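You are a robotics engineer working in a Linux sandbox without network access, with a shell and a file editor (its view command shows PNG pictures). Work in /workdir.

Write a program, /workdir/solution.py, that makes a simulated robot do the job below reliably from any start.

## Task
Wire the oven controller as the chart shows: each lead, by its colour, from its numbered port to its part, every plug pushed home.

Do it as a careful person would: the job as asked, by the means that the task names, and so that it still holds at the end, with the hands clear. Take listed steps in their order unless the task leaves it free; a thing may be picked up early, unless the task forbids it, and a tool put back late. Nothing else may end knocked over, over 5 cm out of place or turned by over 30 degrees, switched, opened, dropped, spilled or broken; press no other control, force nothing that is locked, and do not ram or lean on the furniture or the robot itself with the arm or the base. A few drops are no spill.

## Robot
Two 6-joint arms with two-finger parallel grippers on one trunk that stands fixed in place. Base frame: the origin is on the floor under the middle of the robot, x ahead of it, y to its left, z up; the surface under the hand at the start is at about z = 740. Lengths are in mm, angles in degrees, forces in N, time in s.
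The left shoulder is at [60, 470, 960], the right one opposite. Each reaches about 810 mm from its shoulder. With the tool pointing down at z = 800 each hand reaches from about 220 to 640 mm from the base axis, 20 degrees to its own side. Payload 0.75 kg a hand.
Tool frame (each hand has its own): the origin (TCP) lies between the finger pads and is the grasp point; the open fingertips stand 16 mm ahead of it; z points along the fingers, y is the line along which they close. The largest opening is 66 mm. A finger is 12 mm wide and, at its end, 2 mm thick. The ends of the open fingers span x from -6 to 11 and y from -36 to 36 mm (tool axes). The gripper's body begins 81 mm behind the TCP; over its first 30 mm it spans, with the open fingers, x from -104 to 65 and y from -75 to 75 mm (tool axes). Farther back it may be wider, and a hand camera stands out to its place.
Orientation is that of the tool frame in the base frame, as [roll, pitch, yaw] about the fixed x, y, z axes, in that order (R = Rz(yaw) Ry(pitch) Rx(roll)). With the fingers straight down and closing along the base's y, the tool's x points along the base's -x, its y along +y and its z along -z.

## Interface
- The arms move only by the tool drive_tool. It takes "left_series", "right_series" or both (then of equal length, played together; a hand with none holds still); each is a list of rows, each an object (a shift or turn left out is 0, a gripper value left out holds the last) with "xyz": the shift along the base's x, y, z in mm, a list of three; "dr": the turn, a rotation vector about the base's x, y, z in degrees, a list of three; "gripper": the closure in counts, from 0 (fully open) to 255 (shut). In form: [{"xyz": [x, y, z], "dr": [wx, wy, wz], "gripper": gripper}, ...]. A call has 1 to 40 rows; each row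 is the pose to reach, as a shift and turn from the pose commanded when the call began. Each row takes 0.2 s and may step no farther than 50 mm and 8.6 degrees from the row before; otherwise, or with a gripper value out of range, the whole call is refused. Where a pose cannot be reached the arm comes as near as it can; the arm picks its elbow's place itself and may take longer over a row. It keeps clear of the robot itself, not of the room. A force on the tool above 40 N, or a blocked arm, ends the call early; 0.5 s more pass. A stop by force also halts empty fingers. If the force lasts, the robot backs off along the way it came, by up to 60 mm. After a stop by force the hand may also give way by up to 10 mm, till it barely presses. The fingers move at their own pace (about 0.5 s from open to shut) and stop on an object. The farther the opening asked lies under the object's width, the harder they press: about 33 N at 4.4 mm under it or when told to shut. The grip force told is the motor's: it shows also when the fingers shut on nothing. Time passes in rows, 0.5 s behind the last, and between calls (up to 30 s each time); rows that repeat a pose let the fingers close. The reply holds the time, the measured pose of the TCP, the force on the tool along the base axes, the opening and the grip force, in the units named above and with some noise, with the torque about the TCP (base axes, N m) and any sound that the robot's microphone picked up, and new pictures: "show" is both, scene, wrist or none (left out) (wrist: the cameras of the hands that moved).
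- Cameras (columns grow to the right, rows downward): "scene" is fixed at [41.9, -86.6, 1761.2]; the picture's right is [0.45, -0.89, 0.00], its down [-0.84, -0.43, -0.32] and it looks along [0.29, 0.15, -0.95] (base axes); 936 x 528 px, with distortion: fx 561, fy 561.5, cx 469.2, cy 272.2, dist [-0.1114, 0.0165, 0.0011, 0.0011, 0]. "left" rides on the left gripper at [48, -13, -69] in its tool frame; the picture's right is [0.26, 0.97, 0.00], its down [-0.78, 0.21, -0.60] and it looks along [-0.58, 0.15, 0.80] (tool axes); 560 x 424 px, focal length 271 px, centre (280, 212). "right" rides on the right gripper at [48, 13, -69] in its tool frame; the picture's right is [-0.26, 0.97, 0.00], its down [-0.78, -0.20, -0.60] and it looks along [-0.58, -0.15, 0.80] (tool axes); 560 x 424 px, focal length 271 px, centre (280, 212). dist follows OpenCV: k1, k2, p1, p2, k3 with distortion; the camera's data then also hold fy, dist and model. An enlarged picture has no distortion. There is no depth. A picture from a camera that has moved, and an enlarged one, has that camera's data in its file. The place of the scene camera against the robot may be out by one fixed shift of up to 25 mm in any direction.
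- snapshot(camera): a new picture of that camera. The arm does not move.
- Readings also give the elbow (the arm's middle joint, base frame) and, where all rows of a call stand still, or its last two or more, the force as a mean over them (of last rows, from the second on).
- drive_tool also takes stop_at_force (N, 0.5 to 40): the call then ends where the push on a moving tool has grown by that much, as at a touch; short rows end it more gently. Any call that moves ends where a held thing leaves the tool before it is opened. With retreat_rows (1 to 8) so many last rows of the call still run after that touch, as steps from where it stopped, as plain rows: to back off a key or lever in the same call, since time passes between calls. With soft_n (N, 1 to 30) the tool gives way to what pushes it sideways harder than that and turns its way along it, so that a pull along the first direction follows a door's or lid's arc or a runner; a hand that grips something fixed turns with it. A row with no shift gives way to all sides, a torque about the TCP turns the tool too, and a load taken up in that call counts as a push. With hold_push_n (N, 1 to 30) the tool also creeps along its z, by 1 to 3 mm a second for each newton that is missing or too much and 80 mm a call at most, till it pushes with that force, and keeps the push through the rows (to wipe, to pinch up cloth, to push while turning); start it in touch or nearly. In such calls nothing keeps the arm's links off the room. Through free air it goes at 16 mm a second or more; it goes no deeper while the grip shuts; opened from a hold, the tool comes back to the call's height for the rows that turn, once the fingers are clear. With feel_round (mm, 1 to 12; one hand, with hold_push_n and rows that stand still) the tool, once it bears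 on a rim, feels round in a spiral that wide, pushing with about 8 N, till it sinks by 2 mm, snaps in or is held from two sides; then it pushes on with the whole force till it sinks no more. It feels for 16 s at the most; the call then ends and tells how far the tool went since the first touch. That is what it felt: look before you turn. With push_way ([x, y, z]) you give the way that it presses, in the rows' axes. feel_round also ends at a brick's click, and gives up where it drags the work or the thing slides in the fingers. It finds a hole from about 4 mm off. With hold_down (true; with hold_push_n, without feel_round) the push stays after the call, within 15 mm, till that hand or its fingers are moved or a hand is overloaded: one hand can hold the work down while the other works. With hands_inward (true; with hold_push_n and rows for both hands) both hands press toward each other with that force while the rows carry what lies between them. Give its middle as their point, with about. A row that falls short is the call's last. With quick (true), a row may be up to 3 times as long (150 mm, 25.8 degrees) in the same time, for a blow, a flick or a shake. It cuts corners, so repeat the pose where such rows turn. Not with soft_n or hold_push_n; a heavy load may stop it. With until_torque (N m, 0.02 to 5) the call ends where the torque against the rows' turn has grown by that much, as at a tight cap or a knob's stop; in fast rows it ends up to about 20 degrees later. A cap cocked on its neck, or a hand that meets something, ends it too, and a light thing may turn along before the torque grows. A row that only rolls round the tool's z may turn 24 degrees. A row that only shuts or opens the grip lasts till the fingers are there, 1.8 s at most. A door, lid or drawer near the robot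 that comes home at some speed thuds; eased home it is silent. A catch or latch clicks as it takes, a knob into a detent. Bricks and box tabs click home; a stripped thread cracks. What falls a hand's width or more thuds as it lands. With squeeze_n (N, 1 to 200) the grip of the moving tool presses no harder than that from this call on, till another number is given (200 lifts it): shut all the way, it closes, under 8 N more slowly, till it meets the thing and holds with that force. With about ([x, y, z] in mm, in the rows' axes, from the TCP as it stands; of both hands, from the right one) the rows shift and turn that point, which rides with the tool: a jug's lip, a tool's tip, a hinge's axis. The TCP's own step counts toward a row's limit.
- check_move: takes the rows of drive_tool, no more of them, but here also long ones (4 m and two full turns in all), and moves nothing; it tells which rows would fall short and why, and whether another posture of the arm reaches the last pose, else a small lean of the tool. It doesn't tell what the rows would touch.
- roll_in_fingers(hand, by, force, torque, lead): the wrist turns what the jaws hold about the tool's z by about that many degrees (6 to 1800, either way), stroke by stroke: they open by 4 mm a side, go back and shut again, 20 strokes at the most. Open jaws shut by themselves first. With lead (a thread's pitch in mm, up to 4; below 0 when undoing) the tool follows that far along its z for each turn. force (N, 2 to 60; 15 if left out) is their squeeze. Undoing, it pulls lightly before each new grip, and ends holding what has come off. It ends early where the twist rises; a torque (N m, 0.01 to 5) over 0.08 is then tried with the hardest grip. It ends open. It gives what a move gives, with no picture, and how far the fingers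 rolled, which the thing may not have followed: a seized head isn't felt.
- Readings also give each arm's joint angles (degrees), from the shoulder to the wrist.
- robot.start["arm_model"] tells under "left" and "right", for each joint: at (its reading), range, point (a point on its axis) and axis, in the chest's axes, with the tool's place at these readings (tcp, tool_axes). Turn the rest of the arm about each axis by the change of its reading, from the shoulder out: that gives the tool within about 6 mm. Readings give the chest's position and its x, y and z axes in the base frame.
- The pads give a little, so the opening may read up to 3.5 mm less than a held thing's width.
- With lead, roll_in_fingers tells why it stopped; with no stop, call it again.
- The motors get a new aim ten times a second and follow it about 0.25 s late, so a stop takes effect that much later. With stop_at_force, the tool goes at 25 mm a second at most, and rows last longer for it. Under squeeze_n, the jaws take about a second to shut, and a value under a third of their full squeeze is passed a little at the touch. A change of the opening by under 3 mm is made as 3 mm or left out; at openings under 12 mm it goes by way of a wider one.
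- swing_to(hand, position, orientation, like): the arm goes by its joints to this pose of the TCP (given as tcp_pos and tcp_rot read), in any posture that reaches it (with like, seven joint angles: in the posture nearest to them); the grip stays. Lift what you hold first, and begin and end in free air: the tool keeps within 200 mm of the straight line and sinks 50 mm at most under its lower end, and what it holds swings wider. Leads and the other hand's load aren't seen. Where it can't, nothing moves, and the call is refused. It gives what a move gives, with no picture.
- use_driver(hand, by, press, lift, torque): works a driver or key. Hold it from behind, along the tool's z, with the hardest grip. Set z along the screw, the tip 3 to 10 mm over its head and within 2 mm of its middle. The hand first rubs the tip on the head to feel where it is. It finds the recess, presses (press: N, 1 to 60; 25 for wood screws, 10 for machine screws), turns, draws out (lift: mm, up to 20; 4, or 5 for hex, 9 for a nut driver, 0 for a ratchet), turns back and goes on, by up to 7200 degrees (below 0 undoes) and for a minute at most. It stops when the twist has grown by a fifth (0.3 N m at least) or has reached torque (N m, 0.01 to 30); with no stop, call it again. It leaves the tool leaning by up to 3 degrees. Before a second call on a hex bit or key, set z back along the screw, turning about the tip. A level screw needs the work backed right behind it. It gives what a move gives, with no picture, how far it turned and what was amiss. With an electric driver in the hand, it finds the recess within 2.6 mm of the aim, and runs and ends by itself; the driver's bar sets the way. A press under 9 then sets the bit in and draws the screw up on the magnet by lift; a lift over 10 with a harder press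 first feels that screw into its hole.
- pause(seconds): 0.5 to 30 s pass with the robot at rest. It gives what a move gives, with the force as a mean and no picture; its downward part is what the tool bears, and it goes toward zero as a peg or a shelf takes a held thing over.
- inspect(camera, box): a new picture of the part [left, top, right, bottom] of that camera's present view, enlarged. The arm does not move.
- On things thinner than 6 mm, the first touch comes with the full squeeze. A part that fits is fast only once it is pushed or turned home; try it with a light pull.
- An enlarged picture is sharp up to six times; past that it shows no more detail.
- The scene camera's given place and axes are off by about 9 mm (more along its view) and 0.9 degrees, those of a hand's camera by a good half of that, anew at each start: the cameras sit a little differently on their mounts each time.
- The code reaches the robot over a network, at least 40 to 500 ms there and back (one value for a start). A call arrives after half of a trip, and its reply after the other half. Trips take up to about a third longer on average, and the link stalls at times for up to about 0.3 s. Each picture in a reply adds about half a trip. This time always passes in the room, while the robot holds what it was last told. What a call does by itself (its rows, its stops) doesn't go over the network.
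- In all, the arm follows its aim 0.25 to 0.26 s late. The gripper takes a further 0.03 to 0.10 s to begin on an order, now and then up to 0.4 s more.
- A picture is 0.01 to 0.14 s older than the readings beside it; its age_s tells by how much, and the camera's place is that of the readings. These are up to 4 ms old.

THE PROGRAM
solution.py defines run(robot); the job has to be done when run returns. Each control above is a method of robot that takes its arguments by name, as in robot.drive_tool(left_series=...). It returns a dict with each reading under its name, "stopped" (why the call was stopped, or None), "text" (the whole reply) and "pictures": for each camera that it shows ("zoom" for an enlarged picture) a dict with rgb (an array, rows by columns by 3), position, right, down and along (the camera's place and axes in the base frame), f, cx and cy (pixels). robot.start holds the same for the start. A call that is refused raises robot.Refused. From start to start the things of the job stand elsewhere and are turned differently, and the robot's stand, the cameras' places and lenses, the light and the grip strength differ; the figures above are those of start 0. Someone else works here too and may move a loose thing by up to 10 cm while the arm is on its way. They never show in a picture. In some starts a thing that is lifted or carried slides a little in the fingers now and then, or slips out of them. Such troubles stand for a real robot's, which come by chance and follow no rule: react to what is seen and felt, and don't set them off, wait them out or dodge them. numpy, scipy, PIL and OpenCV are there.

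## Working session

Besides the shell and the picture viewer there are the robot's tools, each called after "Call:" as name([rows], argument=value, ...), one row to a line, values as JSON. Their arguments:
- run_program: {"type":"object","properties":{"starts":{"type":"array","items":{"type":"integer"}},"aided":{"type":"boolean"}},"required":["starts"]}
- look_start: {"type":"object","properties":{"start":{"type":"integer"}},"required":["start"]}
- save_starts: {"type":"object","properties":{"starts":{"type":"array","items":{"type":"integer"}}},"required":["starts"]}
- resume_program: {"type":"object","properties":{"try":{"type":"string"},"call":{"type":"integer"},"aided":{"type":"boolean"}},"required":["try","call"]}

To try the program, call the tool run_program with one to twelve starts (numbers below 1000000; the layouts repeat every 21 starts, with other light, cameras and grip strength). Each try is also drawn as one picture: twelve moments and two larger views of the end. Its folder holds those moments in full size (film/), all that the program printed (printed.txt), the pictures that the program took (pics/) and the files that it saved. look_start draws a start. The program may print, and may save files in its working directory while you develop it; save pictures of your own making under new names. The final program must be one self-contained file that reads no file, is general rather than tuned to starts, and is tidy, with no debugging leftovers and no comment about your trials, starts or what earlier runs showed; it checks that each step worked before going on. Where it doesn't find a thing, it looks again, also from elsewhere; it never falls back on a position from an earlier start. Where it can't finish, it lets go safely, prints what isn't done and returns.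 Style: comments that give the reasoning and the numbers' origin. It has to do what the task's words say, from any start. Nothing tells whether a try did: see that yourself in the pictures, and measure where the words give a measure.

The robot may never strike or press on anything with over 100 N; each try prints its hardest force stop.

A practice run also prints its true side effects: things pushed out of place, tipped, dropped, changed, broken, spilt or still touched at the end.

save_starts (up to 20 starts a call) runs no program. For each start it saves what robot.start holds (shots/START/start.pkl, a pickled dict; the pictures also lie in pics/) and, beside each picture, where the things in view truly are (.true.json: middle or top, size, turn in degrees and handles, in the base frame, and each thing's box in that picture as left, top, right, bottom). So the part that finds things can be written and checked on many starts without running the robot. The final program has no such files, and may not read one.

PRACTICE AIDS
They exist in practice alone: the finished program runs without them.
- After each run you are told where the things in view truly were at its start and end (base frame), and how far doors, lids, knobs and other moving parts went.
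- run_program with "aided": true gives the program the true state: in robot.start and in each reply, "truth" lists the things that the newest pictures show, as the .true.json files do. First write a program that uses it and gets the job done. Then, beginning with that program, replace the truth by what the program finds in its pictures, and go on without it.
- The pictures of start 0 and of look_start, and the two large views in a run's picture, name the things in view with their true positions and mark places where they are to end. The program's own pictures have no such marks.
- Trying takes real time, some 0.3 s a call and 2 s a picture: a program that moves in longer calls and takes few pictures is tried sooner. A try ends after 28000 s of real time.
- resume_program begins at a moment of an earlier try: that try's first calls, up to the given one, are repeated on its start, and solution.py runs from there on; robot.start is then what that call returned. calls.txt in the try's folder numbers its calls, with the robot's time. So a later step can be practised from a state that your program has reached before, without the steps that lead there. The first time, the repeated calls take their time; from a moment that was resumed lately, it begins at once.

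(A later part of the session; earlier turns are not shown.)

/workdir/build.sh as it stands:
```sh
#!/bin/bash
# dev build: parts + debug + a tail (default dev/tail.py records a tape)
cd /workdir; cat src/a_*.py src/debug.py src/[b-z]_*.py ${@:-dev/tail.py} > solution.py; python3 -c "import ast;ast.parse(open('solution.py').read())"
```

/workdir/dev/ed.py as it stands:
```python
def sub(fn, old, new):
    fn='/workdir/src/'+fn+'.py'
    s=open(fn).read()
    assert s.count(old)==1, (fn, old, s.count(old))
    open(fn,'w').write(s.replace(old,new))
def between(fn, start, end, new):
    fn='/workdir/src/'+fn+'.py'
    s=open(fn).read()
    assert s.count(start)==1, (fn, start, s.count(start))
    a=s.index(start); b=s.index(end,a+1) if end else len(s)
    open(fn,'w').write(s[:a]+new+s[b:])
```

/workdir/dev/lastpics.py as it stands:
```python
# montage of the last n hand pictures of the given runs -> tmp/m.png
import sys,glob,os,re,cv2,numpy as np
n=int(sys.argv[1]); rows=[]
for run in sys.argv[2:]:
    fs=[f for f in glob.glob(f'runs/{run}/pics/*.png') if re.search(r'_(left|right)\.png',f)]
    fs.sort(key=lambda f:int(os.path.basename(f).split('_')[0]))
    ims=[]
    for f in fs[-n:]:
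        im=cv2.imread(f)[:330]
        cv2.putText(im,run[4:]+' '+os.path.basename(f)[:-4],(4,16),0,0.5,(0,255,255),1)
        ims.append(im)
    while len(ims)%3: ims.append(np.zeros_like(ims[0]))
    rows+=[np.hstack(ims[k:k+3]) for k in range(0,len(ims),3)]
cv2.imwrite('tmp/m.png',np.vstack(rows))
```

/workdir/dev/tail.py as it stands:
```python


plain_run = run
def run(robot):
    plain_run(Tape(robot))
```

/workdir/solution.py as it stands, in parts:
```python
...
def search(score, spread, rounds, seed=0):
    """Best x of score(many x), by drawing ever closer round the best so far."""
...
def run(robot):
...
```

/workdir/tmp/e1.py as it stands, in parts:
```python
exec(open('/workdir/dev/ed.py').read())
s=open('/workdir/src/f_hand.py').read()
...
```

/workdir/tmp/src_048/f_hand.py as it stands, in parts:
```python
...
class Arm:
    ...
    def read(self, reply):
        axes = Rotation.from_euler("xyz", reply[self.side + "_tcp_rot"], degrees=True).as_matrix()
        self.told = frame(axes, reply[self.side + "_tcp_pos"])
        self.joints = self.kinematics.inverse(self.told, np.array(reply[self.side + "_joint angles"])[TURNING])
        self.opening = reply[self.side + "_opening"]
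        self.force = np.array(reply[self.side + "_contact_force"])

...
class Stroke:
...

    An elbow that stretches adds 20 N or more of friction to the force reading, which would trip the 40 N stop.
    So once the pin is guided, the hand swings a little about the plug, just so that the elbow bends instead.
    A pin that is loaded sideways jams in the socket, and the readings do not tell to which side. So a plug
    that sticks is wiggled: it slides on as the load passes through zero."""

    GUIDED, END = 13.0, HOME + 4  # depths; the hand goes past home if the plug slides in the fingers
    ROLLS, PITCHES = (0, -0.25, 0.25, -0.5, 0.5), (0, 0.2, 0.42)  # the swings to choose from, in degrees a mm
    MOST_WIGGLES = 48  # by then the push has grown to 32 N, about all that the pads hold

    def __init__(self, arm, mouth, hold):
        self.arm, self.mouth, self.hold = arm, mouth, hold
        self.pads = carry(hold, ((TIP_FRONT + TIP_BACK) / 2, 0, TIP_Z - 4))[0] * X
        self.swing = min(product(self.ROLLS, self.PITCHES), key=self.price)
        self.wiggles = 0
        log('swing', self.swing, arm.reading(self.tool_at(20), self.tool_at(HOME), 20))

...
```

Call:
run_program(starts=[192,193,194,195,196,197,198,199,200,201,202,203])

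```text
start 192: the program ran to its end; ended at 1484 s after 1025 calls; force stops 2, the hardest at 40 N; side effects: none; picture: runs/049_start192/film.png
truly, at the start (base frame, mm): red lead middle [323.0, 383.0, 743.0]; red plug middle [453.0, 390.0, 747.0], turned -98.0 degrees; red plug middle [446.0, 339.0, 747.0], turned -98.0 degrees; white lead middle [321.0, 132.0, 743.0]; white plug middle [423.0, 207.0, 747.0], turned -62.0 degrees; white plug middle [452.0, 171.0, 747.0], turned -67.0 degrees; blue lead middle [281.0, 3.0, 743.0]; blue plug middle [407.0, -4.0, 747.0], turned -106.0 degrees; blue plug middle [402.0, -57.0, 747.0], turned -106.0 degrees; yellow lead middle [323.0, -122.0, 743.0]; yellow plug middle [454.0, -144.0, 747.0], turned -111.0 degrees; yellow plug middle [435.0, -192.0, 747.0], turned -111.0 degrees; green lead middle [306.0, -307.0, 743.0]; green plug middle [436.0, -307.0, 747.0], turned -102.0 degrees; green plug middle [426.0, -358.0, 747.0], turned -102.0 degrees
truly, at the end (base frame, mm): red lead middle [382.0, -127.0, 759.0]; red plug middle [491.0, 20.0, 780.0], turned -90.0 degrees; red plug middle [491.0, -280.0, 780.0], turned -90.0 degrees; white lead middle [384.0, -216.0, 756.0]; white plug middle [491.0, -60.0, 780.0], turned -90.0 degrees; white plug middle [491.0, -375.0, 780.0], turned -90.0 degrees; blue lead middle [378.0, -36.0, 755.0]; blue plug middle [491.0, 100.0, 780.0], turned -90.0 degrees; blue plug middle [491.0, -175.0, 780.0], turned -90.0 degrees; yellow lead middle [367.0, 93.0, 756.0]; yellow plug middle [491.0, 205.0, 780.0], turned -90.0 degrees; yellow plug middle [491.0, -20.0, 780.0], turned -90.0 degrees; green lead middle [376.0, 192.0, 758.0]; green plug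 middle [491.0, 330.0, 780.0], turned -90.0 degrees; green plug middle [491.0, 60.0, 780.0], turned -90.0 degrees
All ten plugs are home.

start 193: the program ran to its end; ended at 1647 s after 1070 calls; force stops 3, the hardest at 40 N; side effects: none; picture: runs/049_start193/film.png
truly, at the start (base frame, mm): red lead middle [341.0, 336.0, 743.0]; red plug middle [461.0, 287.0, 747.0], turned -124.0 degrees; red plug middle [433.0, 244.0, 747.0], turned -124.0 degrees; white lead middle [293.0, 124.0, 743.0]; white plug middle [424.0, 108.0, 747.0], turned -108.0 degrees; white plug middle [408.0, 59.0, 747.0], turned -108.0 degrees; blue lead middle [298.0, -126.0, 743.0]; blue plug middle [399.0, -45.0, 747.0], turned -62.0 degrees; blue plug middle [423.0, -90.0, 747.0], turned -61.0 degrees; yellow lead middle [291.0, -231.0, 744.0]; yellow plug middle [419.0, -186.0, 747.0], turned -84.0 degrees; yellow plug middle [421.0, -243.0, 747.0], turned -82.0 degrees; green lead middle [325.0, -364.0, 743.0]; green plug middle [448.0, -316.0, 747.0], turned -78.0 degrees; green plug middle [454.0, -369.0, 747.0], turned -83.0 degrees; wiring chart middle [745.0, 75.0, 873.0], turned -84.0 degrees
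truly, at the end (base frame, mm): red lead middle [382.0, -128.0, 758.0]; red plug middle [491.0, 20.0, 780.0], turned -90.0 degrees; white lead middle [384.0, -215.0, 757.0]; white plug middle [491.0, -60.0, 780.0], turned -90.0 degrees; blue lead middle [379.0, -35.0, 758.0]; blue plug middle [491.0, -175.0, 780.0], turned 90.0 degrees; blue plug middle [491.0, 100.0, 780.0], turned 90.0 degrees; yellow lead middle [368.0, 86.0, 755.0]; yellow plug middle [491.0, 205.0, 780.0], turned -90.0 degrees; yellow plug middle [491.0, -20.0, 780.0], turned -90.0 degrees; green lead middle [376.0, 191.0, 758.0]; green plug middle [491.0, 330.0, 780.0], turned -90.0 degrees; green plug middle [491.0, 60.0, 780.0], turned -90.0 degrees
All ten plugs are home.

start 194: the program ran to its end; ended at 1874 s after 1158 calls; force stops 2, the hardest at 40 N; side effects: none; picture: runs/049_start194/film.png
truly, at the start (base frame, mm): red lead middle [310.0, 274.0, 744.0]; red plug middle [438.0, 301.0, 747.0], turned -89.0 degrees; red plug middle [439.0, 250.0, 747.0], turned -91.0 degrees; white lead middle [328.0, 194.0, 743.0]; white plug middle [460.0, 184.0, 747.0], turned -105.0 degrees; white plug middle [446.0, 134.0, 747.0], turned -105.0 degrees; blue lead middle [320.0, -49.0, 743.0]; blue plug middle [447.0, -20.0, 747.0], turned -89.0 degrees; blue plug middle [448.0, -72.0, 747.0], turned -89.0 degrees; yellow lead middle [265.0, -182.0, 743.0]; yellow plug middle [394.0, -146.0, 747.0], turned -87.0 degrees; yellow plug middle [396.0, -197.0, 747.0], turned -85.0 degrees; green lead middle [305.0, -227.0, 744.0]; green plug middle [433.0, -247.0, 747.0], turned -107.0 degrees; green plug middle [419.0, -293.0, 747.0], turned -114.0 degrees
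truly, at the end (base frame, mm): red lead middle [382.0, -129.0, 758.0]; red plug middle [491.0, 20.0, 780.0], turned -90.0 degrees; red plug middle [491.0, -280.0, 780.0], turned -90.0 degrees; white lead middle [384.0, -218.0, 756.0]; white plug middle [491.0, -60.0, 780.0], turned -90.0 degrees; white plug middle [491.0, -375.0, 780.0], turned -90.0 degrees; blue lead middle [379.0, -35.0, 755.0]; blue plug middle [491.0, 100.0, 780.0], turned -90.0 degrees; blue plug middle [491.0, -175.0, 780.0], turned -90.0 degrees; yellow lead middle [398.0, 83.0, 763.0]; yellow plug middle [491.0, -20.0, 780.0], turned -90.0 degrees; yellow plug middle [491.0, 205.0, 780.0], turned -90.0 degrees; green lead middle [377.0, 192.0, 756.0]; green plug middle [491.0, 330.0, 780.0], turned -90.0 degrees; green plug middle [491.0, 60.0, 780.0], turned -90.0 degrees
All ten plugs are home.

start 195: the program ran to its end; ended at 1599 s after 1075 calls; force stops 0; side effects: none; picture: runs/049_start195/film.png
truly, at the start (base frame, mm): red lead middle [337.0, 392.0, 743.0]; red plug middle [457.0, 341.0, 747.0], turned -125.0 degrees; red plug middle [428.0, 298.0, 747.0], turned -125.0 degrees; white lead middle [330.0, 144.0, 743.0]; white plug middle [461.0, 161.0, 747.0], turned -94.0 degrees; white plug middle [458.0, 109.0, 747.0], turned -94.0 degrees; blue lead middle [268.0, -43.0, 743.0]; blue plug middle [388.0, 8.0, 747.0], turned -78.0 degrees; blue plug middle [399.0, -43.0, 747.0], turned -79.0 degrees; yellow lead middle [281.0, -162.0, 743.0]; yellow plug middle [412.0, -111.0, 747.0], turned -72.0 degrees; yellow plug middle [407.0, -165.0, 747.0], turned -84.0 degrees; green lead middle [344.0, -306.0, 743.0]; green plug middle [465.0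, -354.0, 747.0], turned -123.0 degrees; green plug middle [439.0, -395.0, 747.0], turned -122.0 degrees
truly, at the end (base frame, mm): red lead middle [382.0, -127.0, 757.0]; red plug middle [491.0, 20.0, 780.0], turned -90.0 degrees; red plug middle [491.0, -280.0, 780.0], turned -90.0 degrees; white lead middle [419.0, -215.0, 764.0]; white plug middle [491.0, -375.0, 780.0], turned -90.0 degrees; white plug middle [491.0, -60.0, 780.0], turned -90.0 degrees; blue lead middle [378.0, -35.0, 756.0]; blue plug middle [491.0, 100.0, 780.0], turned -90.0 degrees; blue plug middle [491.0, -175.0, 780.0], turned -90.0 degrees; yellow lead middle [368.0, 85.0, 755.0]; yellow plug middle [491.0, 205.0, 780.0], turned -90.0 degrees; yellow plug middle [491.0, -20.0, 780.0], turned -90.0 degrees; green lead middle [376.0, 192.0, 757.0]; green plug middle [491.0, 330.0, 780.0], turned -90.0 degrees; green plug middle [491.0, 60.0, 780.0], turned -90.0 degrees
All ten plugs are home.

start 196: the program ran to its end; ended at 1589 s after 1089 calls; force stops 2, the hardest at 40 N; side effects: none; picture: runs/049_start196/film.png
truly, at the start (base frame, mm): red lead middle [317.0, 230.0, 743.0]; red plug middle [413.0, 319.0, 747.0], turned -58.0 degrees; red plug middle [440.0, 275.0, 747.0], turned -58.0 degrees; white lead middle [299.0, 86.0, 744.0]; white plug middle [402.0, 170.0, 747.0], turned -62.0 degrees; white plug middle [426.0, 124.0, 747.0], turned -61.0 degrees; blue lead middle [264.0, 104.0, 744.0]; blue plug middle [390.0, 57.0, 747.0], turned -121.0 degrees; blue plug middle [357.0, 19.0, 747.0], turned -121.0 degrees; yellow lead middle [322.0, -140.0, 743.0]; yellow plug middle [451.0, -169.0, 747.0], turned -114.0 degrees; yellow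 plug middle [430.0, -216.0, 747.0], turned -114.0 degrees; green lead middle [293.0, -333.0, 743.0]; green plug middle [414.0, -285.0, 747.0], turned -80.0 degrees; green plug middle [423.0, -336.0, 747.0], turned -80.0 degrees
truly, at the end (base frame, mm): red lead middle [382.0, -128.0, 757.0]; red plug middle [491.0, 20.0, 780.0], turned -90.0 degrees; red plug middle [491.0, -280.0, 780.0], turned -90.0 degrees; white lead middle [384.0, -215.0, 760.0]; white plug middle [491.0, -375.0, 780.0], turned 90.0 degrees; white plug middle [491.0, -60.0, 780.0], turned 90.0 degrees; blue lead middle [379.0, -38.0, 757.0]; blue plug middle [491.0, -175.0, 780.0], turned 90.0 degrees; blue plug middle [491.0, 100.0, 780.0], turned 90.0 degrees; yellow lead middle [369.0, 83.0, 756.0]; yellow plug middle [491.0, 205.0, 780.0], turned -90.0 degrees; yellow plug middle [491.0, -20.0, 780.0], turned -90.0 degrees; green lead middle [376.0, 194.0, 758.0]; green plug middle [491.0, 330.0, 780.0], turned -90.0 degrees; green plug middle [491.0, 60.0, 780.0], turned -90.0 degrees
All ten plugs are home.

start 197: the program ran to its end; ended at 1748 s after 1151 calls; force stops 1, the hardest at 40 N; side effects: none; picture: runs/049_start197/film.png
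truly, at the start (base frame, mm): red lead middle [282.0, 313.0, 742.0]; red plug middle [412.0, 324.0, 747.0], turned -97.0 degrees; red plug middle [406.0, 272.0, 747.0], turned -97.0 degrees; white lead middle [366.0, 175.0, 743.0]; white plug middle [493.0, 137.0, 747.0], turned -118.0 degrees; white plug middle [468.0, 91.0, 747.0], turned -118.0 degrees; blue lead middle [337.0, -44.0, 743.0]; blue plug middle [449.0, 24.0, 747.0], turned -70.0 degrees; blue plug middle [466.0, -25.0, 747.0], turned -70.0 degrees; yellow lead middle [360.0, -188.0, 743.0]; yellow plug middle [486.0, -147.0, 747.0], turned -83.0 degrees; yellow plug middle [493.0, -197.0, 747.0], turned -88.0 degrees; green lead middle [379.0, -246.0, 744.0]; green plug middle [509.0, -251.0, 747.0], turned -103.0 degrees; green plug middle [497.0, -302.0, 747.0], turned -102.0 degrees
truly, at the end (base frame, mm): red lead middle [432.0, -126.0, 759.0]; red plug middle [541.0, 20.0, 780.0], turned -90.0 degrees; red plug middle [541.0, -280.0, 780.0], turned -90.0 degrees; white lead middle [434.0, -217.0, 756.0]; white plug middle [541.0, -60.0, 780.0], turned -90.0 degrees; white plug middle [541.0, -375.0, 780.0], turned -90.0 degrees; blue lead middle [428.0, -36.0, 755.0]; blue plug middle [541.0, 100.0, 780.0], turned -90.0 degrees; blue plug middle [541.0, -175.0, 780.0], turned -90.0 degrees; yellow lead middle [419.0, 94.0, 758.0]; yellow plug middle [541.0, -20.0, 780.0], turned 90.0 degrees; green lead middle [426.0, 192.0, 758.0]; green plug middle [541.0, 330.0, 780.0], turned -90.0 degrees; green plug middle [541.0, 60.0, 780.0], turned -90.0 degrees
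Trying again: the fingers closed to 0.0 mm, not on the yellow barrel
All ten plugs are home.

start 198: the program ran to its end; ended at 1717 s after 1113 calls; force stops 0; side effects: none; picture: runs/049_start198/film.png
truly, at the start (base frame, mm): red lead middle [359.0, 435.0, 743.0]; red plug middle [488.0, 455.0, 747.0], turned -93.0 degrees; red plug middle [486.0, 403.0, 747.0], turned -93.0 degrees; white lead middle [305.0, 213.0, 744.0]; white plug middle [437.0, 208.0, 747.0], turned -103.0 degrees; white plug middle [426.0, 159.0, 747.0], turned -104.0 degrees; blue lead middle [369.0, 109.0, 743.0]; blue plug middle [497.0, 83.0, 747.0], turned -113.0 degrees; blue plug middle [476.0, 35.0, 747.0], turned -113.0 degrees; yellow lead middle [338.0, -47.0, 743.0]; yellow plug middle [466.0, -83.0, 747.0], turned -117.0 degrees; yellow plug middle [442.0, -129.0, 747.0], turned -117.0 degrees; green lead middle [325.0, -187.0, 743.0]; green plug middle [455.0, -190.0, 747.0], turned -103.0 degrees; green plug middle [443.0, -241.0, 747.0], turned -103.0 degrees
truly, at the end (base frame, mm): red lead middle [434.0, -19.0, 758.0]; red plug middle [541.0, 120.0, 780.0], turned -90.0 degrees; red plug middle [541.0, -180.0, 780.0], turned -90.0 degrees; white lead middle [435.0, -116.0, 755.0]; white plug middle [541.0, 40.0, 780.0], turned -90.0 degrees; white plug middle [541.0, -275.0, 780.0], turned -90.0 degrees; blue lead middle [445.0, 59.0, 766.0]; blue plug middle [541.0, -75.0, 780.0], turned 91.0 degrees; blue plug middle [541.0, 200.0, 780.0], turned -90.0 degrees; yellow lead middle [421.0, 171.0, 762.0]; yellow plug middle [541.0, 305.0, 780.0], turned -90.0 degrees; yellow plug middle [541.0, 80.0, 780.0], turned -90.0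 degrees; green lead middle [426.0, 293.0, 757.0]; green plug middle [541.0, 430.0, 780.0], turned -90.0 degrees; green plug middle [541.0, 160.0, 780.0], turned -90.0 degrees
All ten plugs are home.

start 199: the program ran to its end; ended at 1441 s after 999 calls; force stops 1, the hardest at 40 N; side effects: none; picture: runs/049_start199/film.png
truly, at the start (base frame, mm): red lead middle [352.0, 430.0, 743.0]; red plug middle [482.0, 425.0, 747.0], turned -104.0 degrees; red plug middle [470.0, 374.0, 747.0], turned -104.0 degrees; white lead middle [350.0, 281.0, 743.0]; white plug middle [480.0, 258.0, 747.0], turned -111.0 degrees; white plug middle [461.0, 210.0, 747.0], turned -111.0 degrees; blue lead middle [362.0, 21.0, 743.0]; blue plug middle [469.0, 96.0, 747.0], turned -66.0 degrees; blue plug middle [490.0, 49.0, 747.0], turned -66.0 degrees; yellow lead middle [303.0, -169.0, 743.0]; yellow plug middle [393.0, -72.0, 747.0], turned -54.0 degrees; yellow plug middle [423.0, -114.0, 747.0], turned -54.0 degrees; green lead middle [295.0, -321.0, 743.0]; green plug middle [394.0, -236.0, 747.0], turned -61.0 degrees; green plug middle [419.0, -281.0, 747.0], turned -61.0 degrees
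truly, at the end (base frame, mm): red lead middle [432.0, -78.0, 758.0]; red plug middle [541.0, -230.0, 780.0], turned -90.0 degrees; white lead middle [434.0, -165.0, 757.0]; white plug middle [541.0, -325.0, 780.0], turned -90.0 degrees; blue lead middle [429.0, 12.0, 758.0]; blue plug middle [541.0, -125.0, 780.0], turned 90.0 degrees; yellow lead middle [417.0, 142.0, 756.0]; green lead middle [425.0, 242.0, 759.0]; green plug middle [541.0, 380.0, 780.0], turned -90.0 degrees
All ten plugs are home.

start 200: the program ran to its end; ended at 1645 s after 1056 calls; force stops 0; side effects: none; picture: runs/049_start200/film.png
truly, at the start (base frame, mm): red lead middle [323.0, 230.0, 743.0]; red plug middle [423.0, 314.0, 747.0], turned -62.0 degrees; red plug middle [449.0, 269.0, 747.0], turned -62.0 degrees; white lead middle [312.0, 176.0, 745.0]; white plug middle [440.0, 145.0, 747.0], turned -114.0 degrees; white plug middle [421.0, 99.0, 747.0], turned -110.0 degrees; blue lead middle [324.0, 9.0, 743.0]; blue plug middle [447.0, -34.0, 747.0], turned -121.0 degrees; blue plug middle [421.0, -78.0, 747.0], turned -121.0 degrees; yellow lead middle [301.0, -144.0, 743.0]; yellow plug middle [430.0, -172.0, 747.0], turned -113.0 degrees; yellow plug middle [410.0, -219.0, 747.0], turned -113.0 degrees; green lead middle [314.0, -292.0, 743.0]; green plug middle [444.0, -301.0, 747.0], turned -105.0 degrees; green plug middle [431.0, -351.0, 747.0], turned -105.0 degrees
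truly, at the end (base frame, mm): red lead middle [382.0, -128.0, 757.0]; red plug middle [491.0, 20.0, 780.0], turned -90.0 degrees; red plug middle [491.0, -280.0, 780.0], turned -90.0 degrees; white lead middle [419.0, -212.0, 768.0]; white plug middle [491.0, -375.0, 780.0], turned -90.0 degrees; white plug middle [491.0, -60.0, 780.0], turned -89.0 degrees; blue lead middle [379.0, -36.0, 755.0]; blue plug middle [491.0, 100.0, 780.0], turned -90.0 degrees; blue plug middle [491.0, -175.0, 780.0], turned -90.0 degrees; yellow lead middle [368.0, 86.0, 755.0]; yellow plug middle [491.0, -20.0, 780.0], turned -90.0 degrees; green lead middle [376.0, 192.0, 758.0]; green plug middle [491.0, 330.0, 780.0], turned -90.0 degrees; green plug middle [491.0, 60.0, 780.0], turned -90.0 degrees
All ten plugs are home.

start 201: the program ran to its end; ended at 1559 s after 1061 calls; force stops 2, the hardest at 40 N; side effects: none; picture: runs/049_start201/film.png
truly, at the start (base frame, mm): red lead middle [256.0, 330.0, 743.0]; red plug middle [380.0, 371.0, 747.0], turned -83.0 degrees; red plug middle [386.0, 319.0, 747.0], turned -83.0 degrees; white lead middle [291.0, 125.0, 743.0]; white plug middle [422.0, 139.0, 747.0], turned -95.0 degrees; white plug middle [418.0, 88.0, 747.0], turned -95.0 degrees; blue lead middle [288.0, -129.0, 745.0]; blue plug middle [393.0, -45.0, 747.0], turned -64.0 degrees; blue plug middle [412.0, -99.0, 747.0], turned -63.0 degrees; yellow lead middle [315.0, -217.0, 743.0]; yellow plug middle [449.0, -186.0, 747.0], turned -89.0 degrees; yellow plug middle [441.0, -239.0, 747.0], turned -85.0 degrees; green lead middle [315.0, -259.0, 745.0]; green plug middle [438.0, -303.0, 747.0], turned -122.0 degrees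; green plug middle [409.0, -347.0, 747.0], turned -122.0 degrees
truly, at the end (base frame, mm): red lead middle [382.0, -127.0, 759.0]; red plug middle [491.0, 20.0, 780.0], turned -90.0 degrees; red plug middle [491.0, -280.0, 780.0], turned -90.0 degrees; white lead middle [384.0, -218.0, 756.0]; white plug middle [491.0, -60.0, 780.0], turned -90.0 degrees; white plug middle [491.0, -375.0, 780.0], turned -90.0 degrees; blue lead middle [379.0, -37.0, 755.0]; blue plug middle [491.0, 100.0, 780.0], turned -90.0 degrees; blue plug middle [491.0, -175.0, 780.0], turned -90.0 degrees; yellow lead middle [369.0, 92.0, 758.0]; yellow plug middle [491.0, -20.0, 780.0], turned 90.0 degrees; yellow plug middle [491.0, 205.0, 780.0], turned 90.0 degrees; green lead middle [376.0, 194.0, 758.0]; green plug middle [491.0, 330.0, 780.0], turned -90.0 degrees; green plug middle [491.0, 60.0, 780.0], turned -90.0 degrees
All ten plugs are home.

start 202: the program ran to its end; ended at 1564 s after 1016 calls; force stops 0; side effects: none; picture: runs/049_start202/film.png
truly, at the start (base frame, mm): red lead middle [324.0, 409.0, 743.0]; red plug middle [443.0, 463.0, 747.0], turned -77.0 degrees; red plug middle [455.0, 413.0, 747.0], turned -77.0 degrees; white lead middle [374.0, 229.0, 743.0]; white plug middle [507.0, 222.0, 747.0], turned -104.0 degrees; white plug middle [494.0, 171.0, 747.0], turned -104.0 degrees; blue lead middle [338.0, 28.0, 743.0]; blue plug middle [440.0, 109.0, 747.0], turned -63.0 degrees; blue plug middle [463.0, 63.0, 747.0], turned -63.0 degrees; yellow lead middle [341.0, -110.0, 743.0]; yellow plug middle [433.0, -15.0, 747.0], turned -55.0 degrees; yellow plug middle [462.0, -57.0, 747.0], turned -55.0 degrees; green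 lead middle [260.0, -152.0, 742.0]; green plug middle [381.0, -203.0, 747.0], turned -121.0 degrees; green plug middle [352.0, -245.0, 747.0], turned -126.0 degrees
truly, at the end (base frame, mm): red lead middle [431.0, -28.0, 758.0]; red plug middle [541.0, 120.0, 780.0], turned -90.0 degrees; red plug middle [541.0, -180.0, 780.0], turned -90.0 degrees; white lead middle [434.0, -114.0, 757.0]; white plug middle [541.0, 40.0, 780.0], turned -90.0 degrees; white plug middle [541.0, -275.0, 780.0], turned -90.0 degrees; blue lead middle [429.0, 62.0, 758.0]; blue plug middle [541.0, -75.0, 780.0], turned 90.0 degrees; blue plug middle [541.0, 200.0, 780.0], turned 90.0 degrees; yellow lead middle [418.0, 191.0, 757.0]; yellow plug middle [541.0, 305.0, 780.0], turned -90.0 degrees; yellow plug middle [541.0, 80.0, 780.0], turned -90.0 degrees; green lead middle [425.0, 292.0, 758.0]; green plug middle [541.0, 430.0, 780.0], turned -90.0 degrees; green plug middle [541.0, 160.0, 780.0], turned -90.0 degrees
All ten plugs are home.

start 203: the program ran to its end; ended at 1504 s after 1008 calls; force stops 1, the hardest at 40 N; side effects: none; picture: runs/049_start203/film.png
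truly, at the start (base frame, mm): red lead middle [323.0, 191.0, 743.0]; red plug middle [420.0, 277.0, 747.0], turned -62.0 degrees; red plug middle [448.0, 230.0, 747.0], turned -65.0 degrees; white lead middle [356.0, 173.0, 744.0]; white plug middle [496.0, 175.0, 747.0], turned -104.0 degrees; white plug middle [469.0, 115.0, 747.0], turned -100.0 degrees; blue lead middle [298.0, 5.0, 743.0]; blue plug middle [427.0, 18.0, 747.0], turned -96.0 degrees; blue plug middle [422.0, -33.0, 747.0], turned -96.0 degrees; yellow lead middle [325.0, -199.0, 743.0]; yellow plug middle [440.0, -133.0, 747.0], turned -71.0 degrees; yellow plug middle [456.0, -181.0, 747.0], turned -71.0 degrees; green lead middle [361.0, -278.0, 744.0]; green plug middle [492.0, -280.0, 747.0], turned -102.0 degrees; green plug middle [481.0, -331.0, 747.0], turned -102.0 degrees
truly, at the end (base frame, mm): red lead middle [432.0, -129.0, 758.0]; red plug middle [541.0, 20.0, 780.0], turned -90.0 degrees; red plug middle [541.0, -280.0, 780.0], turned -90.0 degrees; white lead middle [451.0, -214.0, 772.0]; white plug middle [541.0, -60.0, 780.0], turned 90.0 degrees; white plug middle [541.0, -375.0, 780.0], turned 90.0 degrees; blue lead middle [428.0, -37.0, 755.0]; blue plug middle [541.0, -175.0, 780.0], turned -90.0 degrees; yellow lead middle [418.0, 90.0, 755.0]; yellow plug middle [541.0, 205.0, 780.0], turned -90.0 degrees; yellow plug middle [541.0, -20.0, 780.0], turned -90.0 degrees; green lead middle [426.0, 193.0, 758.0]; green plug middle [541.0, 330.0, 780.0], turned -90.0 degrees; green plug middle [541.0, 60.0, 780.0], turned -90.0 degrees
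All ten plugs are home.
```

```bash
cd /workdir && cp solution.py tmp/final_049.py && python3 dev/lastpics.py 6 049_start199 049_start193 && cp tmp/m.png tmp/m1.png && python3 - <<'EOF'
import glob,os,re,cv2,numpy as np
def last(run,idx):
    fs=[f for f in glob.glob(f'runs/{run}/pics/*.png') if re.search(r'_(left|right)\.png',f)]
    fs.sort(key=lambda f:int(os.path.basename(f).split('_')[0]))
    im=cv2.imread(fs[idx])[:330]; cv2.putText(im,run[4:]+' '+os.path.basename(fs[idx])[:-4],(4,16),0,0.5,(0,255,255),1); return im
cv2.imwrite('tmp/m2.png',np.hstack([last(r,-2) for r in ('049_start197','049_start200','049_start203')]))
EOF
```

```text
(no output)
```

View /workdir/tmp/m1.png

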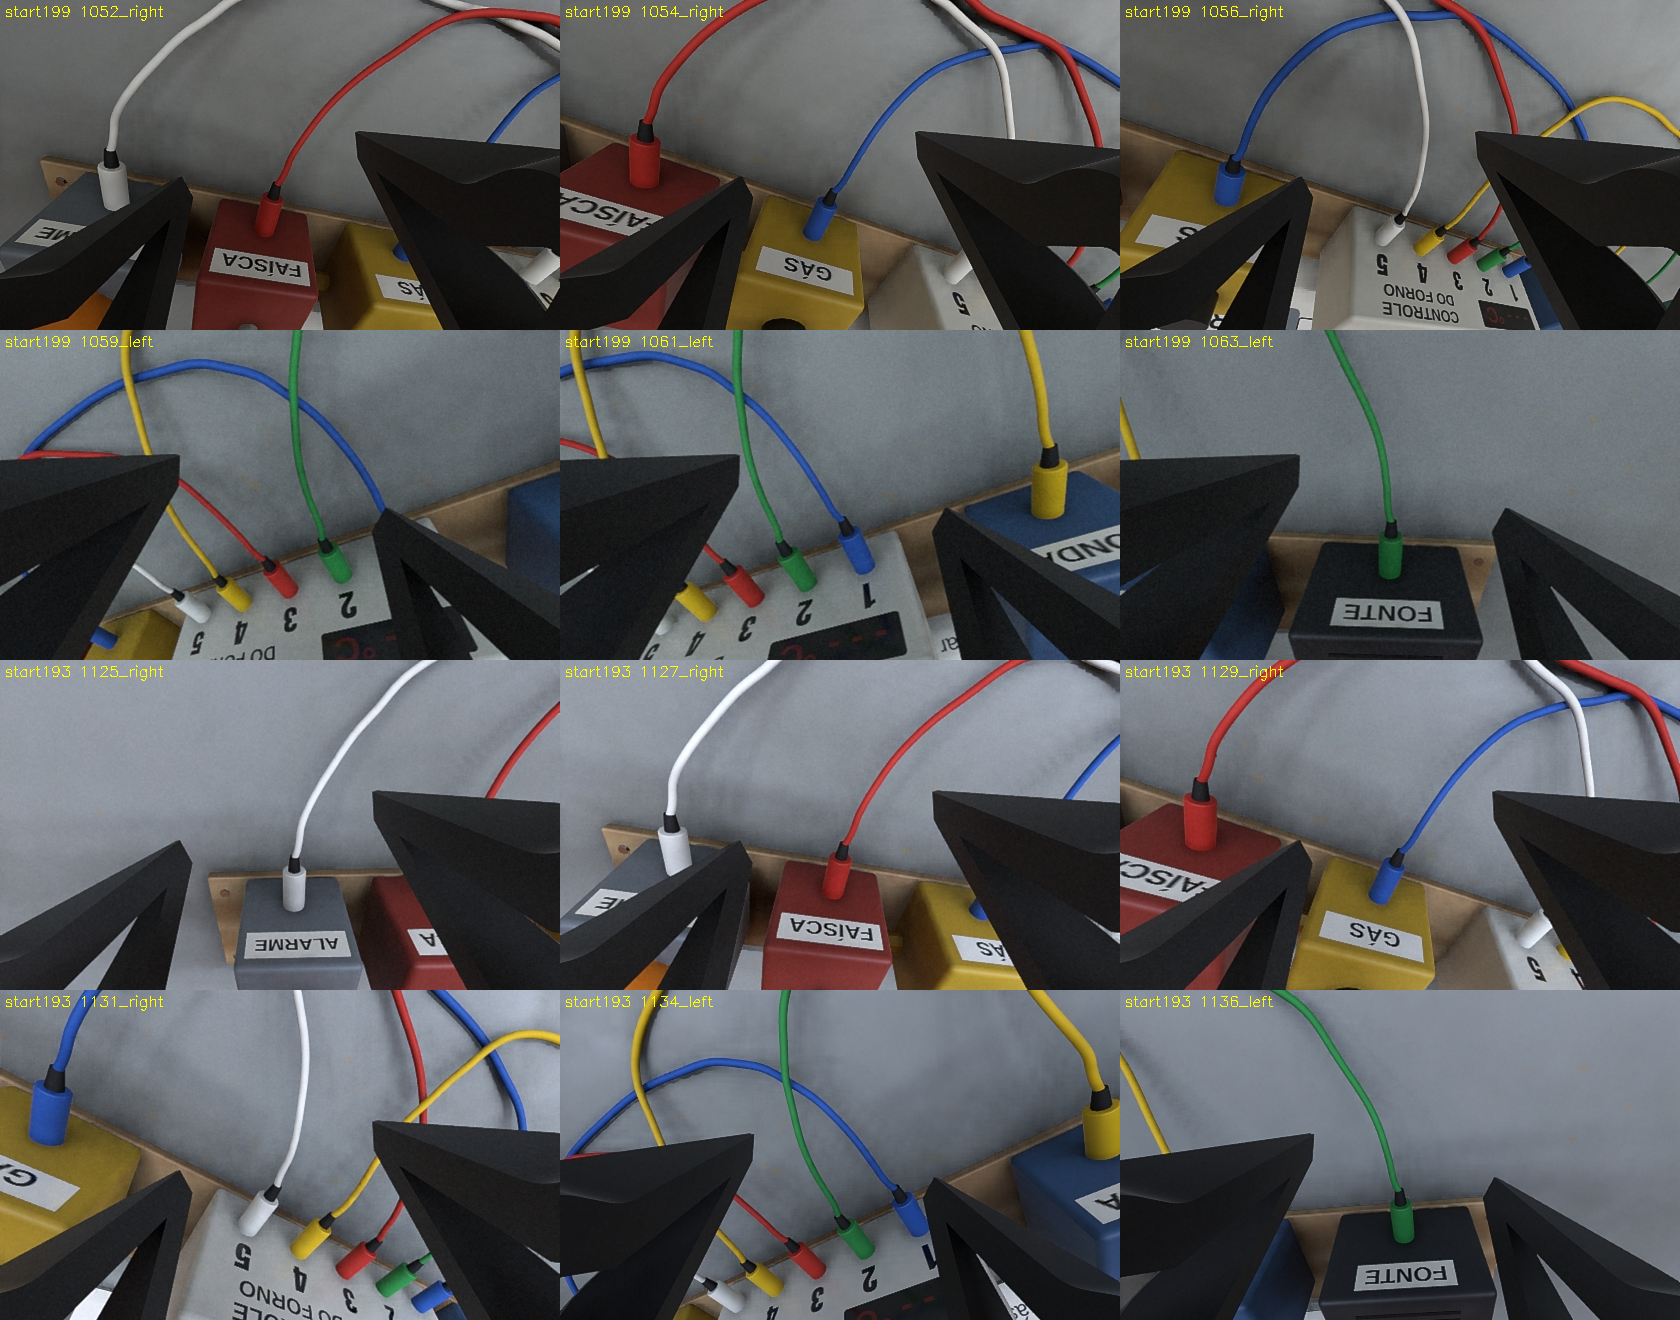

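View /workdir/tmp/m2.png

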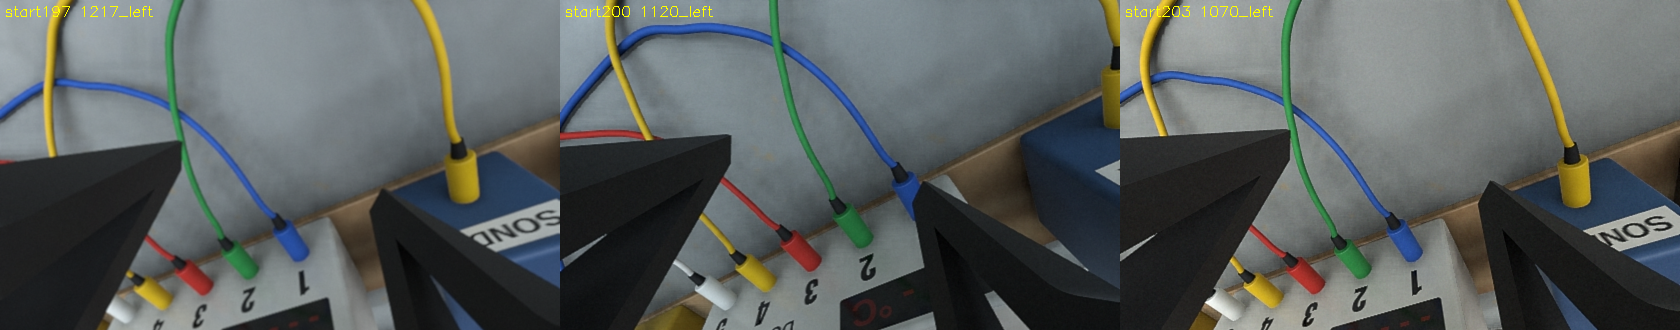

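```bash
cd /workdir && head -c 900 runs/049_start197/calls.txt; echo; grep -c . runs/049_start197/calls.txt; grep -ih "thud\|heard\|left the\|slip\|crack" runs/049_*/calls.txt | cut -c1-160 | sed 's/^[0-9]*//' | head; grep -h -o "heard: .*" runs/048_*/log.txt | sort | uniq -c; ls runs/049_start197; cat runs/049_start197/printed.txt
```

```text
1 0.8 s snapshot
2 1.8 s snapshot
3 3.9 s drive_tool
4 4.2 s snapshot
5 6.7 s drive_tool
6 7.0 s snapshot
7 8.8 s drive_tool
8 9.1 s snapshot
9 11.5 s drive_tool
10 11.9 s snapshot
11 15.5 s drive_tool
12 15.8 s snapshot
13 16.3 s inspect
14 20.9 s drive_tool
15 21.2 s snapshot
16 24.8 s drive_tool
17 27.1 s drive_tool
18 27.4 s snapshot
19 30.2 s drive_tool
20 30.6 s snapshot
21 33.4 s drive_tool
22 33.7 s snapshot
23 35.3 s drive_tool
24 36.9 s drive_tool
25 38.1 s drive_tool
26 39.4 s drive_tool
27 40.6 s drive_tool
28 41.9 s drive_tool
29 43.1 s drive_tool
30 44.3 s drive_tool
31 45.6 s drive_tool
32 46.8 s drive_tool
33 48.0 s drive_tool
34 49.2 s drive_tool
35 50.5 s drive_tool
36 51.7 s drive_tool
37 53.0 s drive_tool
38 54.4 s drive_tool
39 55.8 s drive_tool
40 57.3 s drive_tool
41 58.7 s drive_tool
42 60.1 s drive_tool
43 61.6 s drive_tool
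44 62.8 s drive_tool
45 64.1 s drive_to
1151
    120 heard: snap
calls.txt
film
film.png
pics
printed.txt
solution.py
Trying again: the fingers closed to 0.0 mm, not on the yellow barrel
All ten plugs are home.
```

```bash
cd /workdir && python3 - <<'EOF'
import glob,os
calls=[l.split() for l in open('runs/049_start197/calls.txt')]
pics=sorted(glob.glob('runs/049_start197/pics/*.png'),key=lambda f:int(os.path.basename(f).split('_')[0]))
shots=[c for c in calls if c[3] in('snapshot','inspect')]
print(len(pics),len(shots),[os.path.basename(p) for p in pics[:6]])
pics=pics[-len(shots):]
out=[]
for a,b,p,q in zip(shots,shots[1:],pics,pics[1:]):
    n=int(b[0])-int(a[0])-1
    if 6<=n<=10: out.append(f"{a[1]}s:{os.path.basename(p)[:-4]}+{n}>{b[3][0]}")
print(' '.join(out))
EOF
```

```text
179 176 ['000_scene.png', '000_left.png', '000_right.png', '001_left.png', '002_right.png', '004_left.png']
533.2s:392_right+10>s 564.8s:409_left+6>i 625.4s:452_right+6>i 692.5s:500_right+10>s 840.0s:605_left+9>s 958.5s:685_right+7>i 1028.0s:735_left+10>s 1054.9s:751_left+10>s 1133.7s:804_right+6>i 1190.3s:845_right+6>i 1258.0s:893_right+10>s 1286.2s:911_right+10>s 1314.4s:928_right+10>s 1373.2s:961_left+10>s 1397.3s:976_left+6>i 1452.5s:1017_left+6>i 1509.2s:1060_left+10>s 1588.0s:1116_left+10>s 1615.4s:1131_left+6>i 1674.9s:1170_right+6>i
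```

```bash
cd /workdir && ls runs/049_start197/pics | sort -n | grep png | awk -F_ '$1>=590 && $1<=640' | tr '\n' ' '; sed -n 570,592p runs/049_start197/calls.txt | tr '\n' ';'; python3 - <<'EOF'
import glob,os,re,cv2,numpy as np
def fs(run):
    f=[f for f in glob.glob(f'runs/{run}/pics/*.png') if re.search(r'_(left|right)\.png',f)]
    return sorted(f,key=lambda f:int(os.path.basename(f).split('_')[0]))
F=fs('049_start197'); k=[os.path.basename(f) for f in F].index('605_left.png')
sel=F[k-1:k+4]+[fs('049_start200')[-1]]
ims=[]
for f in sel:
    im=cv2.imread(f); cv2.putText(im,f.split('/')[1][4:]+' '+os.path.basename(f)[:-4],(4,16),0,0.5,(0,255,255),1); ims.append(im)
cv2.imwrite('tmp/m.png',np.vstack([np.hstack(ims[:3]),np.hstack(ims[3:])]))
EOF
```

```text
599_right.png 602_left.png 605_left.png 615_right.png 618_left.png 620_left.png 570 879.7 s drive_tool;571 881.0 s drive_tool;572 882.2 s drive_tool;573 883.4 s drive_tool;574 884.7 s drive_tool;575 885.9 s drive_tool;576 887.1 s drive_tool;577 888.4 s drive_tool;578 889.6 s drive_tool;579 890.8 s drive_tool;580 892.1 s drive_tool;581 893.3 s drive_tool;582 894.6 s drive_tool;583 895.8 s drive_tool;584 897.0 s drive_tool;585 898.3 s drive_tool;586 899.5 s drive_tool;587 900.7 s drive_tool;588 902.0 s drive_tool;589 903.2 s drive_tool;590 904.4 s drive_tool;591 905.7 s drive_tool;592 906.9 s drive_tool;
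```

View /workdir/tmp/m.png

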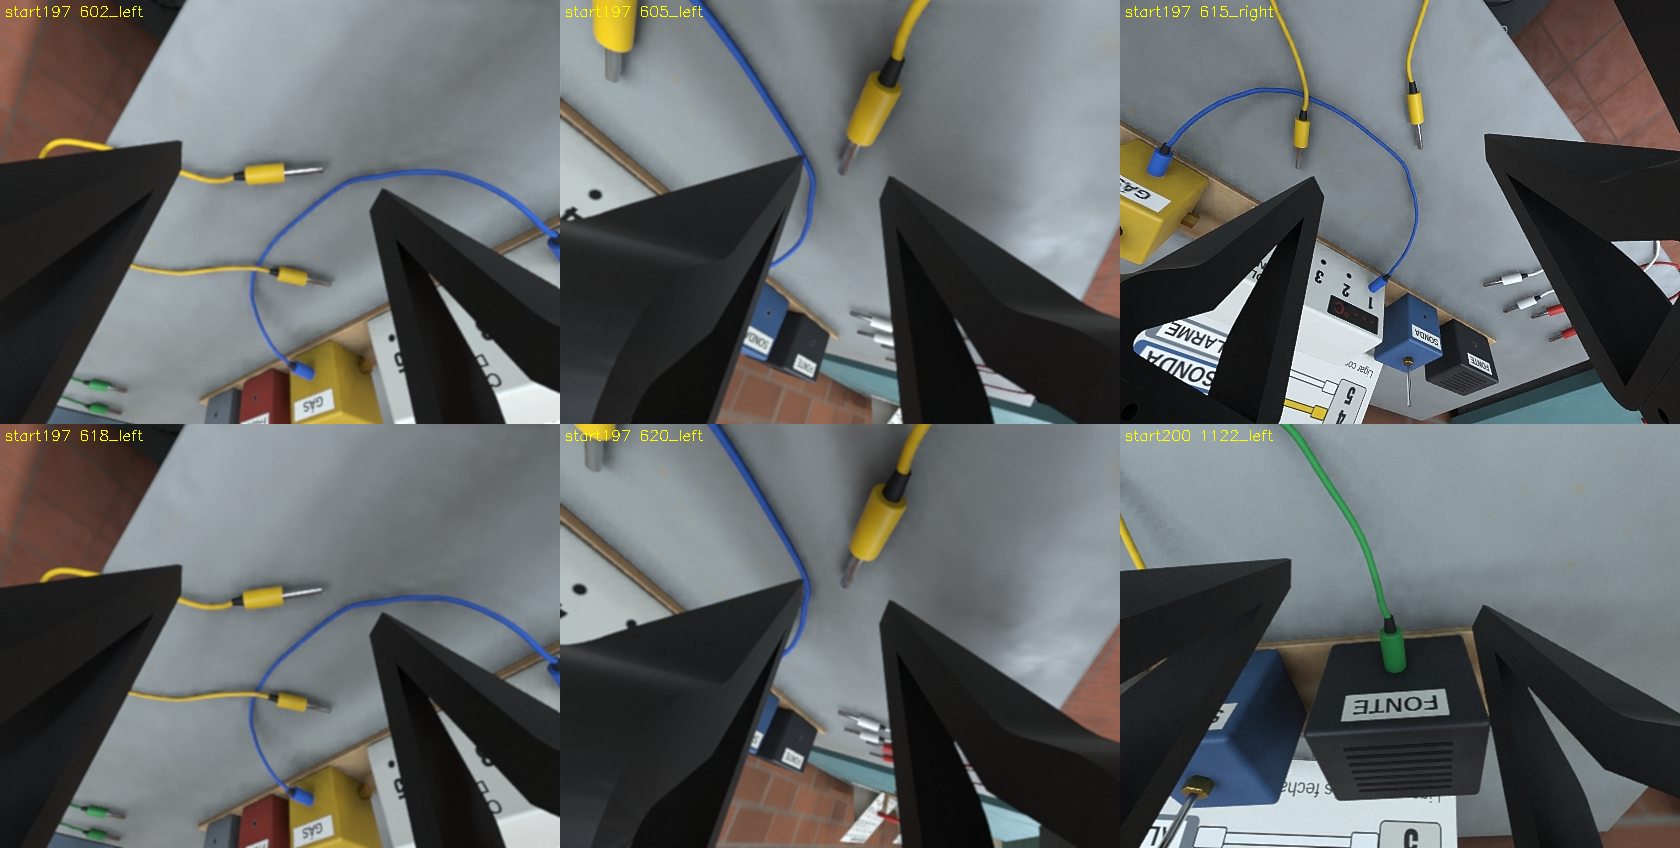

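```bash
cd /workdir && python3 - <<'EOF'
import glob,os,re,cv2,numpy as np,collections
im=cv2.imread('runs/049_start200/pics/1120_left.png')[0:220,400:560]
cv2.imwrite('tmp/m.png',cv2.resize(im,None,fx=3,fy=3,interpolation=cv2.INTER_CUBIC))
# how many looks a seat measurement needs
C=collections.Counter(); W=[]; T=collections.Counter()
for run in sorted(sum((glob.glob(f'runs/{p}_*') for p in ('034','040','041','047','048')),[])):
    streak=collections.Counter(); 
    for l in open(run+'/log.txt'):
        m=re.search(r'seat (.*) (\S+)$',l)
        if m:
            if m[2]=='None': streak[m[1]]+=1
            else:
                C[streak[m[1]]]+=1
                if streak[m[1]]>1: W.append((run[5:],m[1],streak[m[1]]))
                streak[m[1]]=0
        m=re.search(r'TROUBLE (.*)',l)
        if m and '041' not in run: T[re.sub(r'red|green|blue|white|yellow|left|right|[\d.]+ mm','X',m[1])]+=1
print(C,W); print(T)
S=collections.defaultdict(list)
for run in sorted(sum((glob.glob(f'runs/{p}_*') for p in ('034','040','041','047','048')),[])):
    t=open(run+'/log.txt').read()
    S['chart'].append([float(x) for x in re.findall(r'chart \[.*\] (\S+)',t)])
    S['mount'].append([float(x) for x in re.findall(r'mount \[.*\] \d+ (\S+)',t)])
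    S['rows'].append(np.array(re.findall(r"row .*\) (\S+) (\S+)\n",t),float)[-5:].max(0))
    S['moves'].append(len(re.findall(r'at grasp',t)))
print('chart',[c for c in S['chart'] if len(c)>1],min(c[-1] for c in S['chart']))
print('mount',[c for c in S['mount'] if len(c)>2],sorted(min(c) for c in S['mount'])[:5])
print('rows',np.max(S['rows'],0),'grasps',sorted(S['moves'])[-8:])
EOF
```

```text
Counter({0: 953, 1: 117}) []
Counter({'the X hand was held back': 21, 'the X plug does not sit well in the fingers': 1})
chart [] 0.86
mount [] [0.91, 0.91, 0.91, 0.92, 0.92]
rows [0.18 0.51] grasps [32, 32, 33, 33, 33, 34, 35, 38]
```

View /workdir/tmp/m.png

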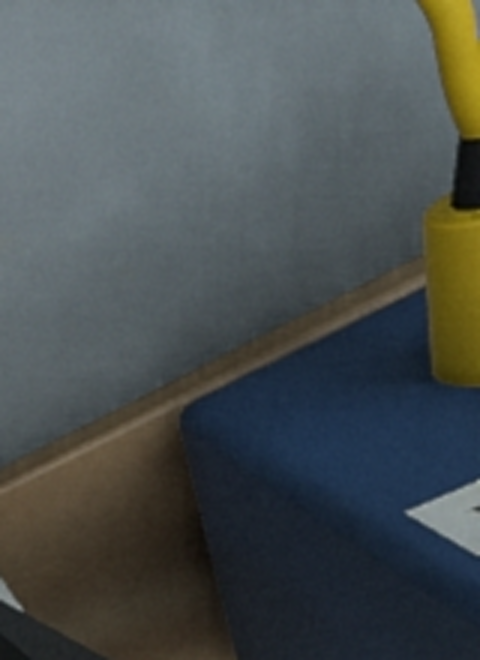

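```bash
cd /workdir && python3 - <<'EOF'
exec(open('/workdir/dev/ed.py').read())
sub('f_hand',"by then the push has grown to 32 N, about all that the pads hold","by then the push is 32 N, which with the joints' friction trips the 40 N stop")
import numpy as np
r=np.random.default_rng(5)
print([int(21*r.integers(500,47000)+L) for L in (12,5,7,8,19,20,15,16,17,18,3,11)])
EOF
./build.sh
```

```text
[665523, 796577, 32620, 799457, 468340, 513722, 625920, 289585, 967004, 63165, 281886, 384857]
```

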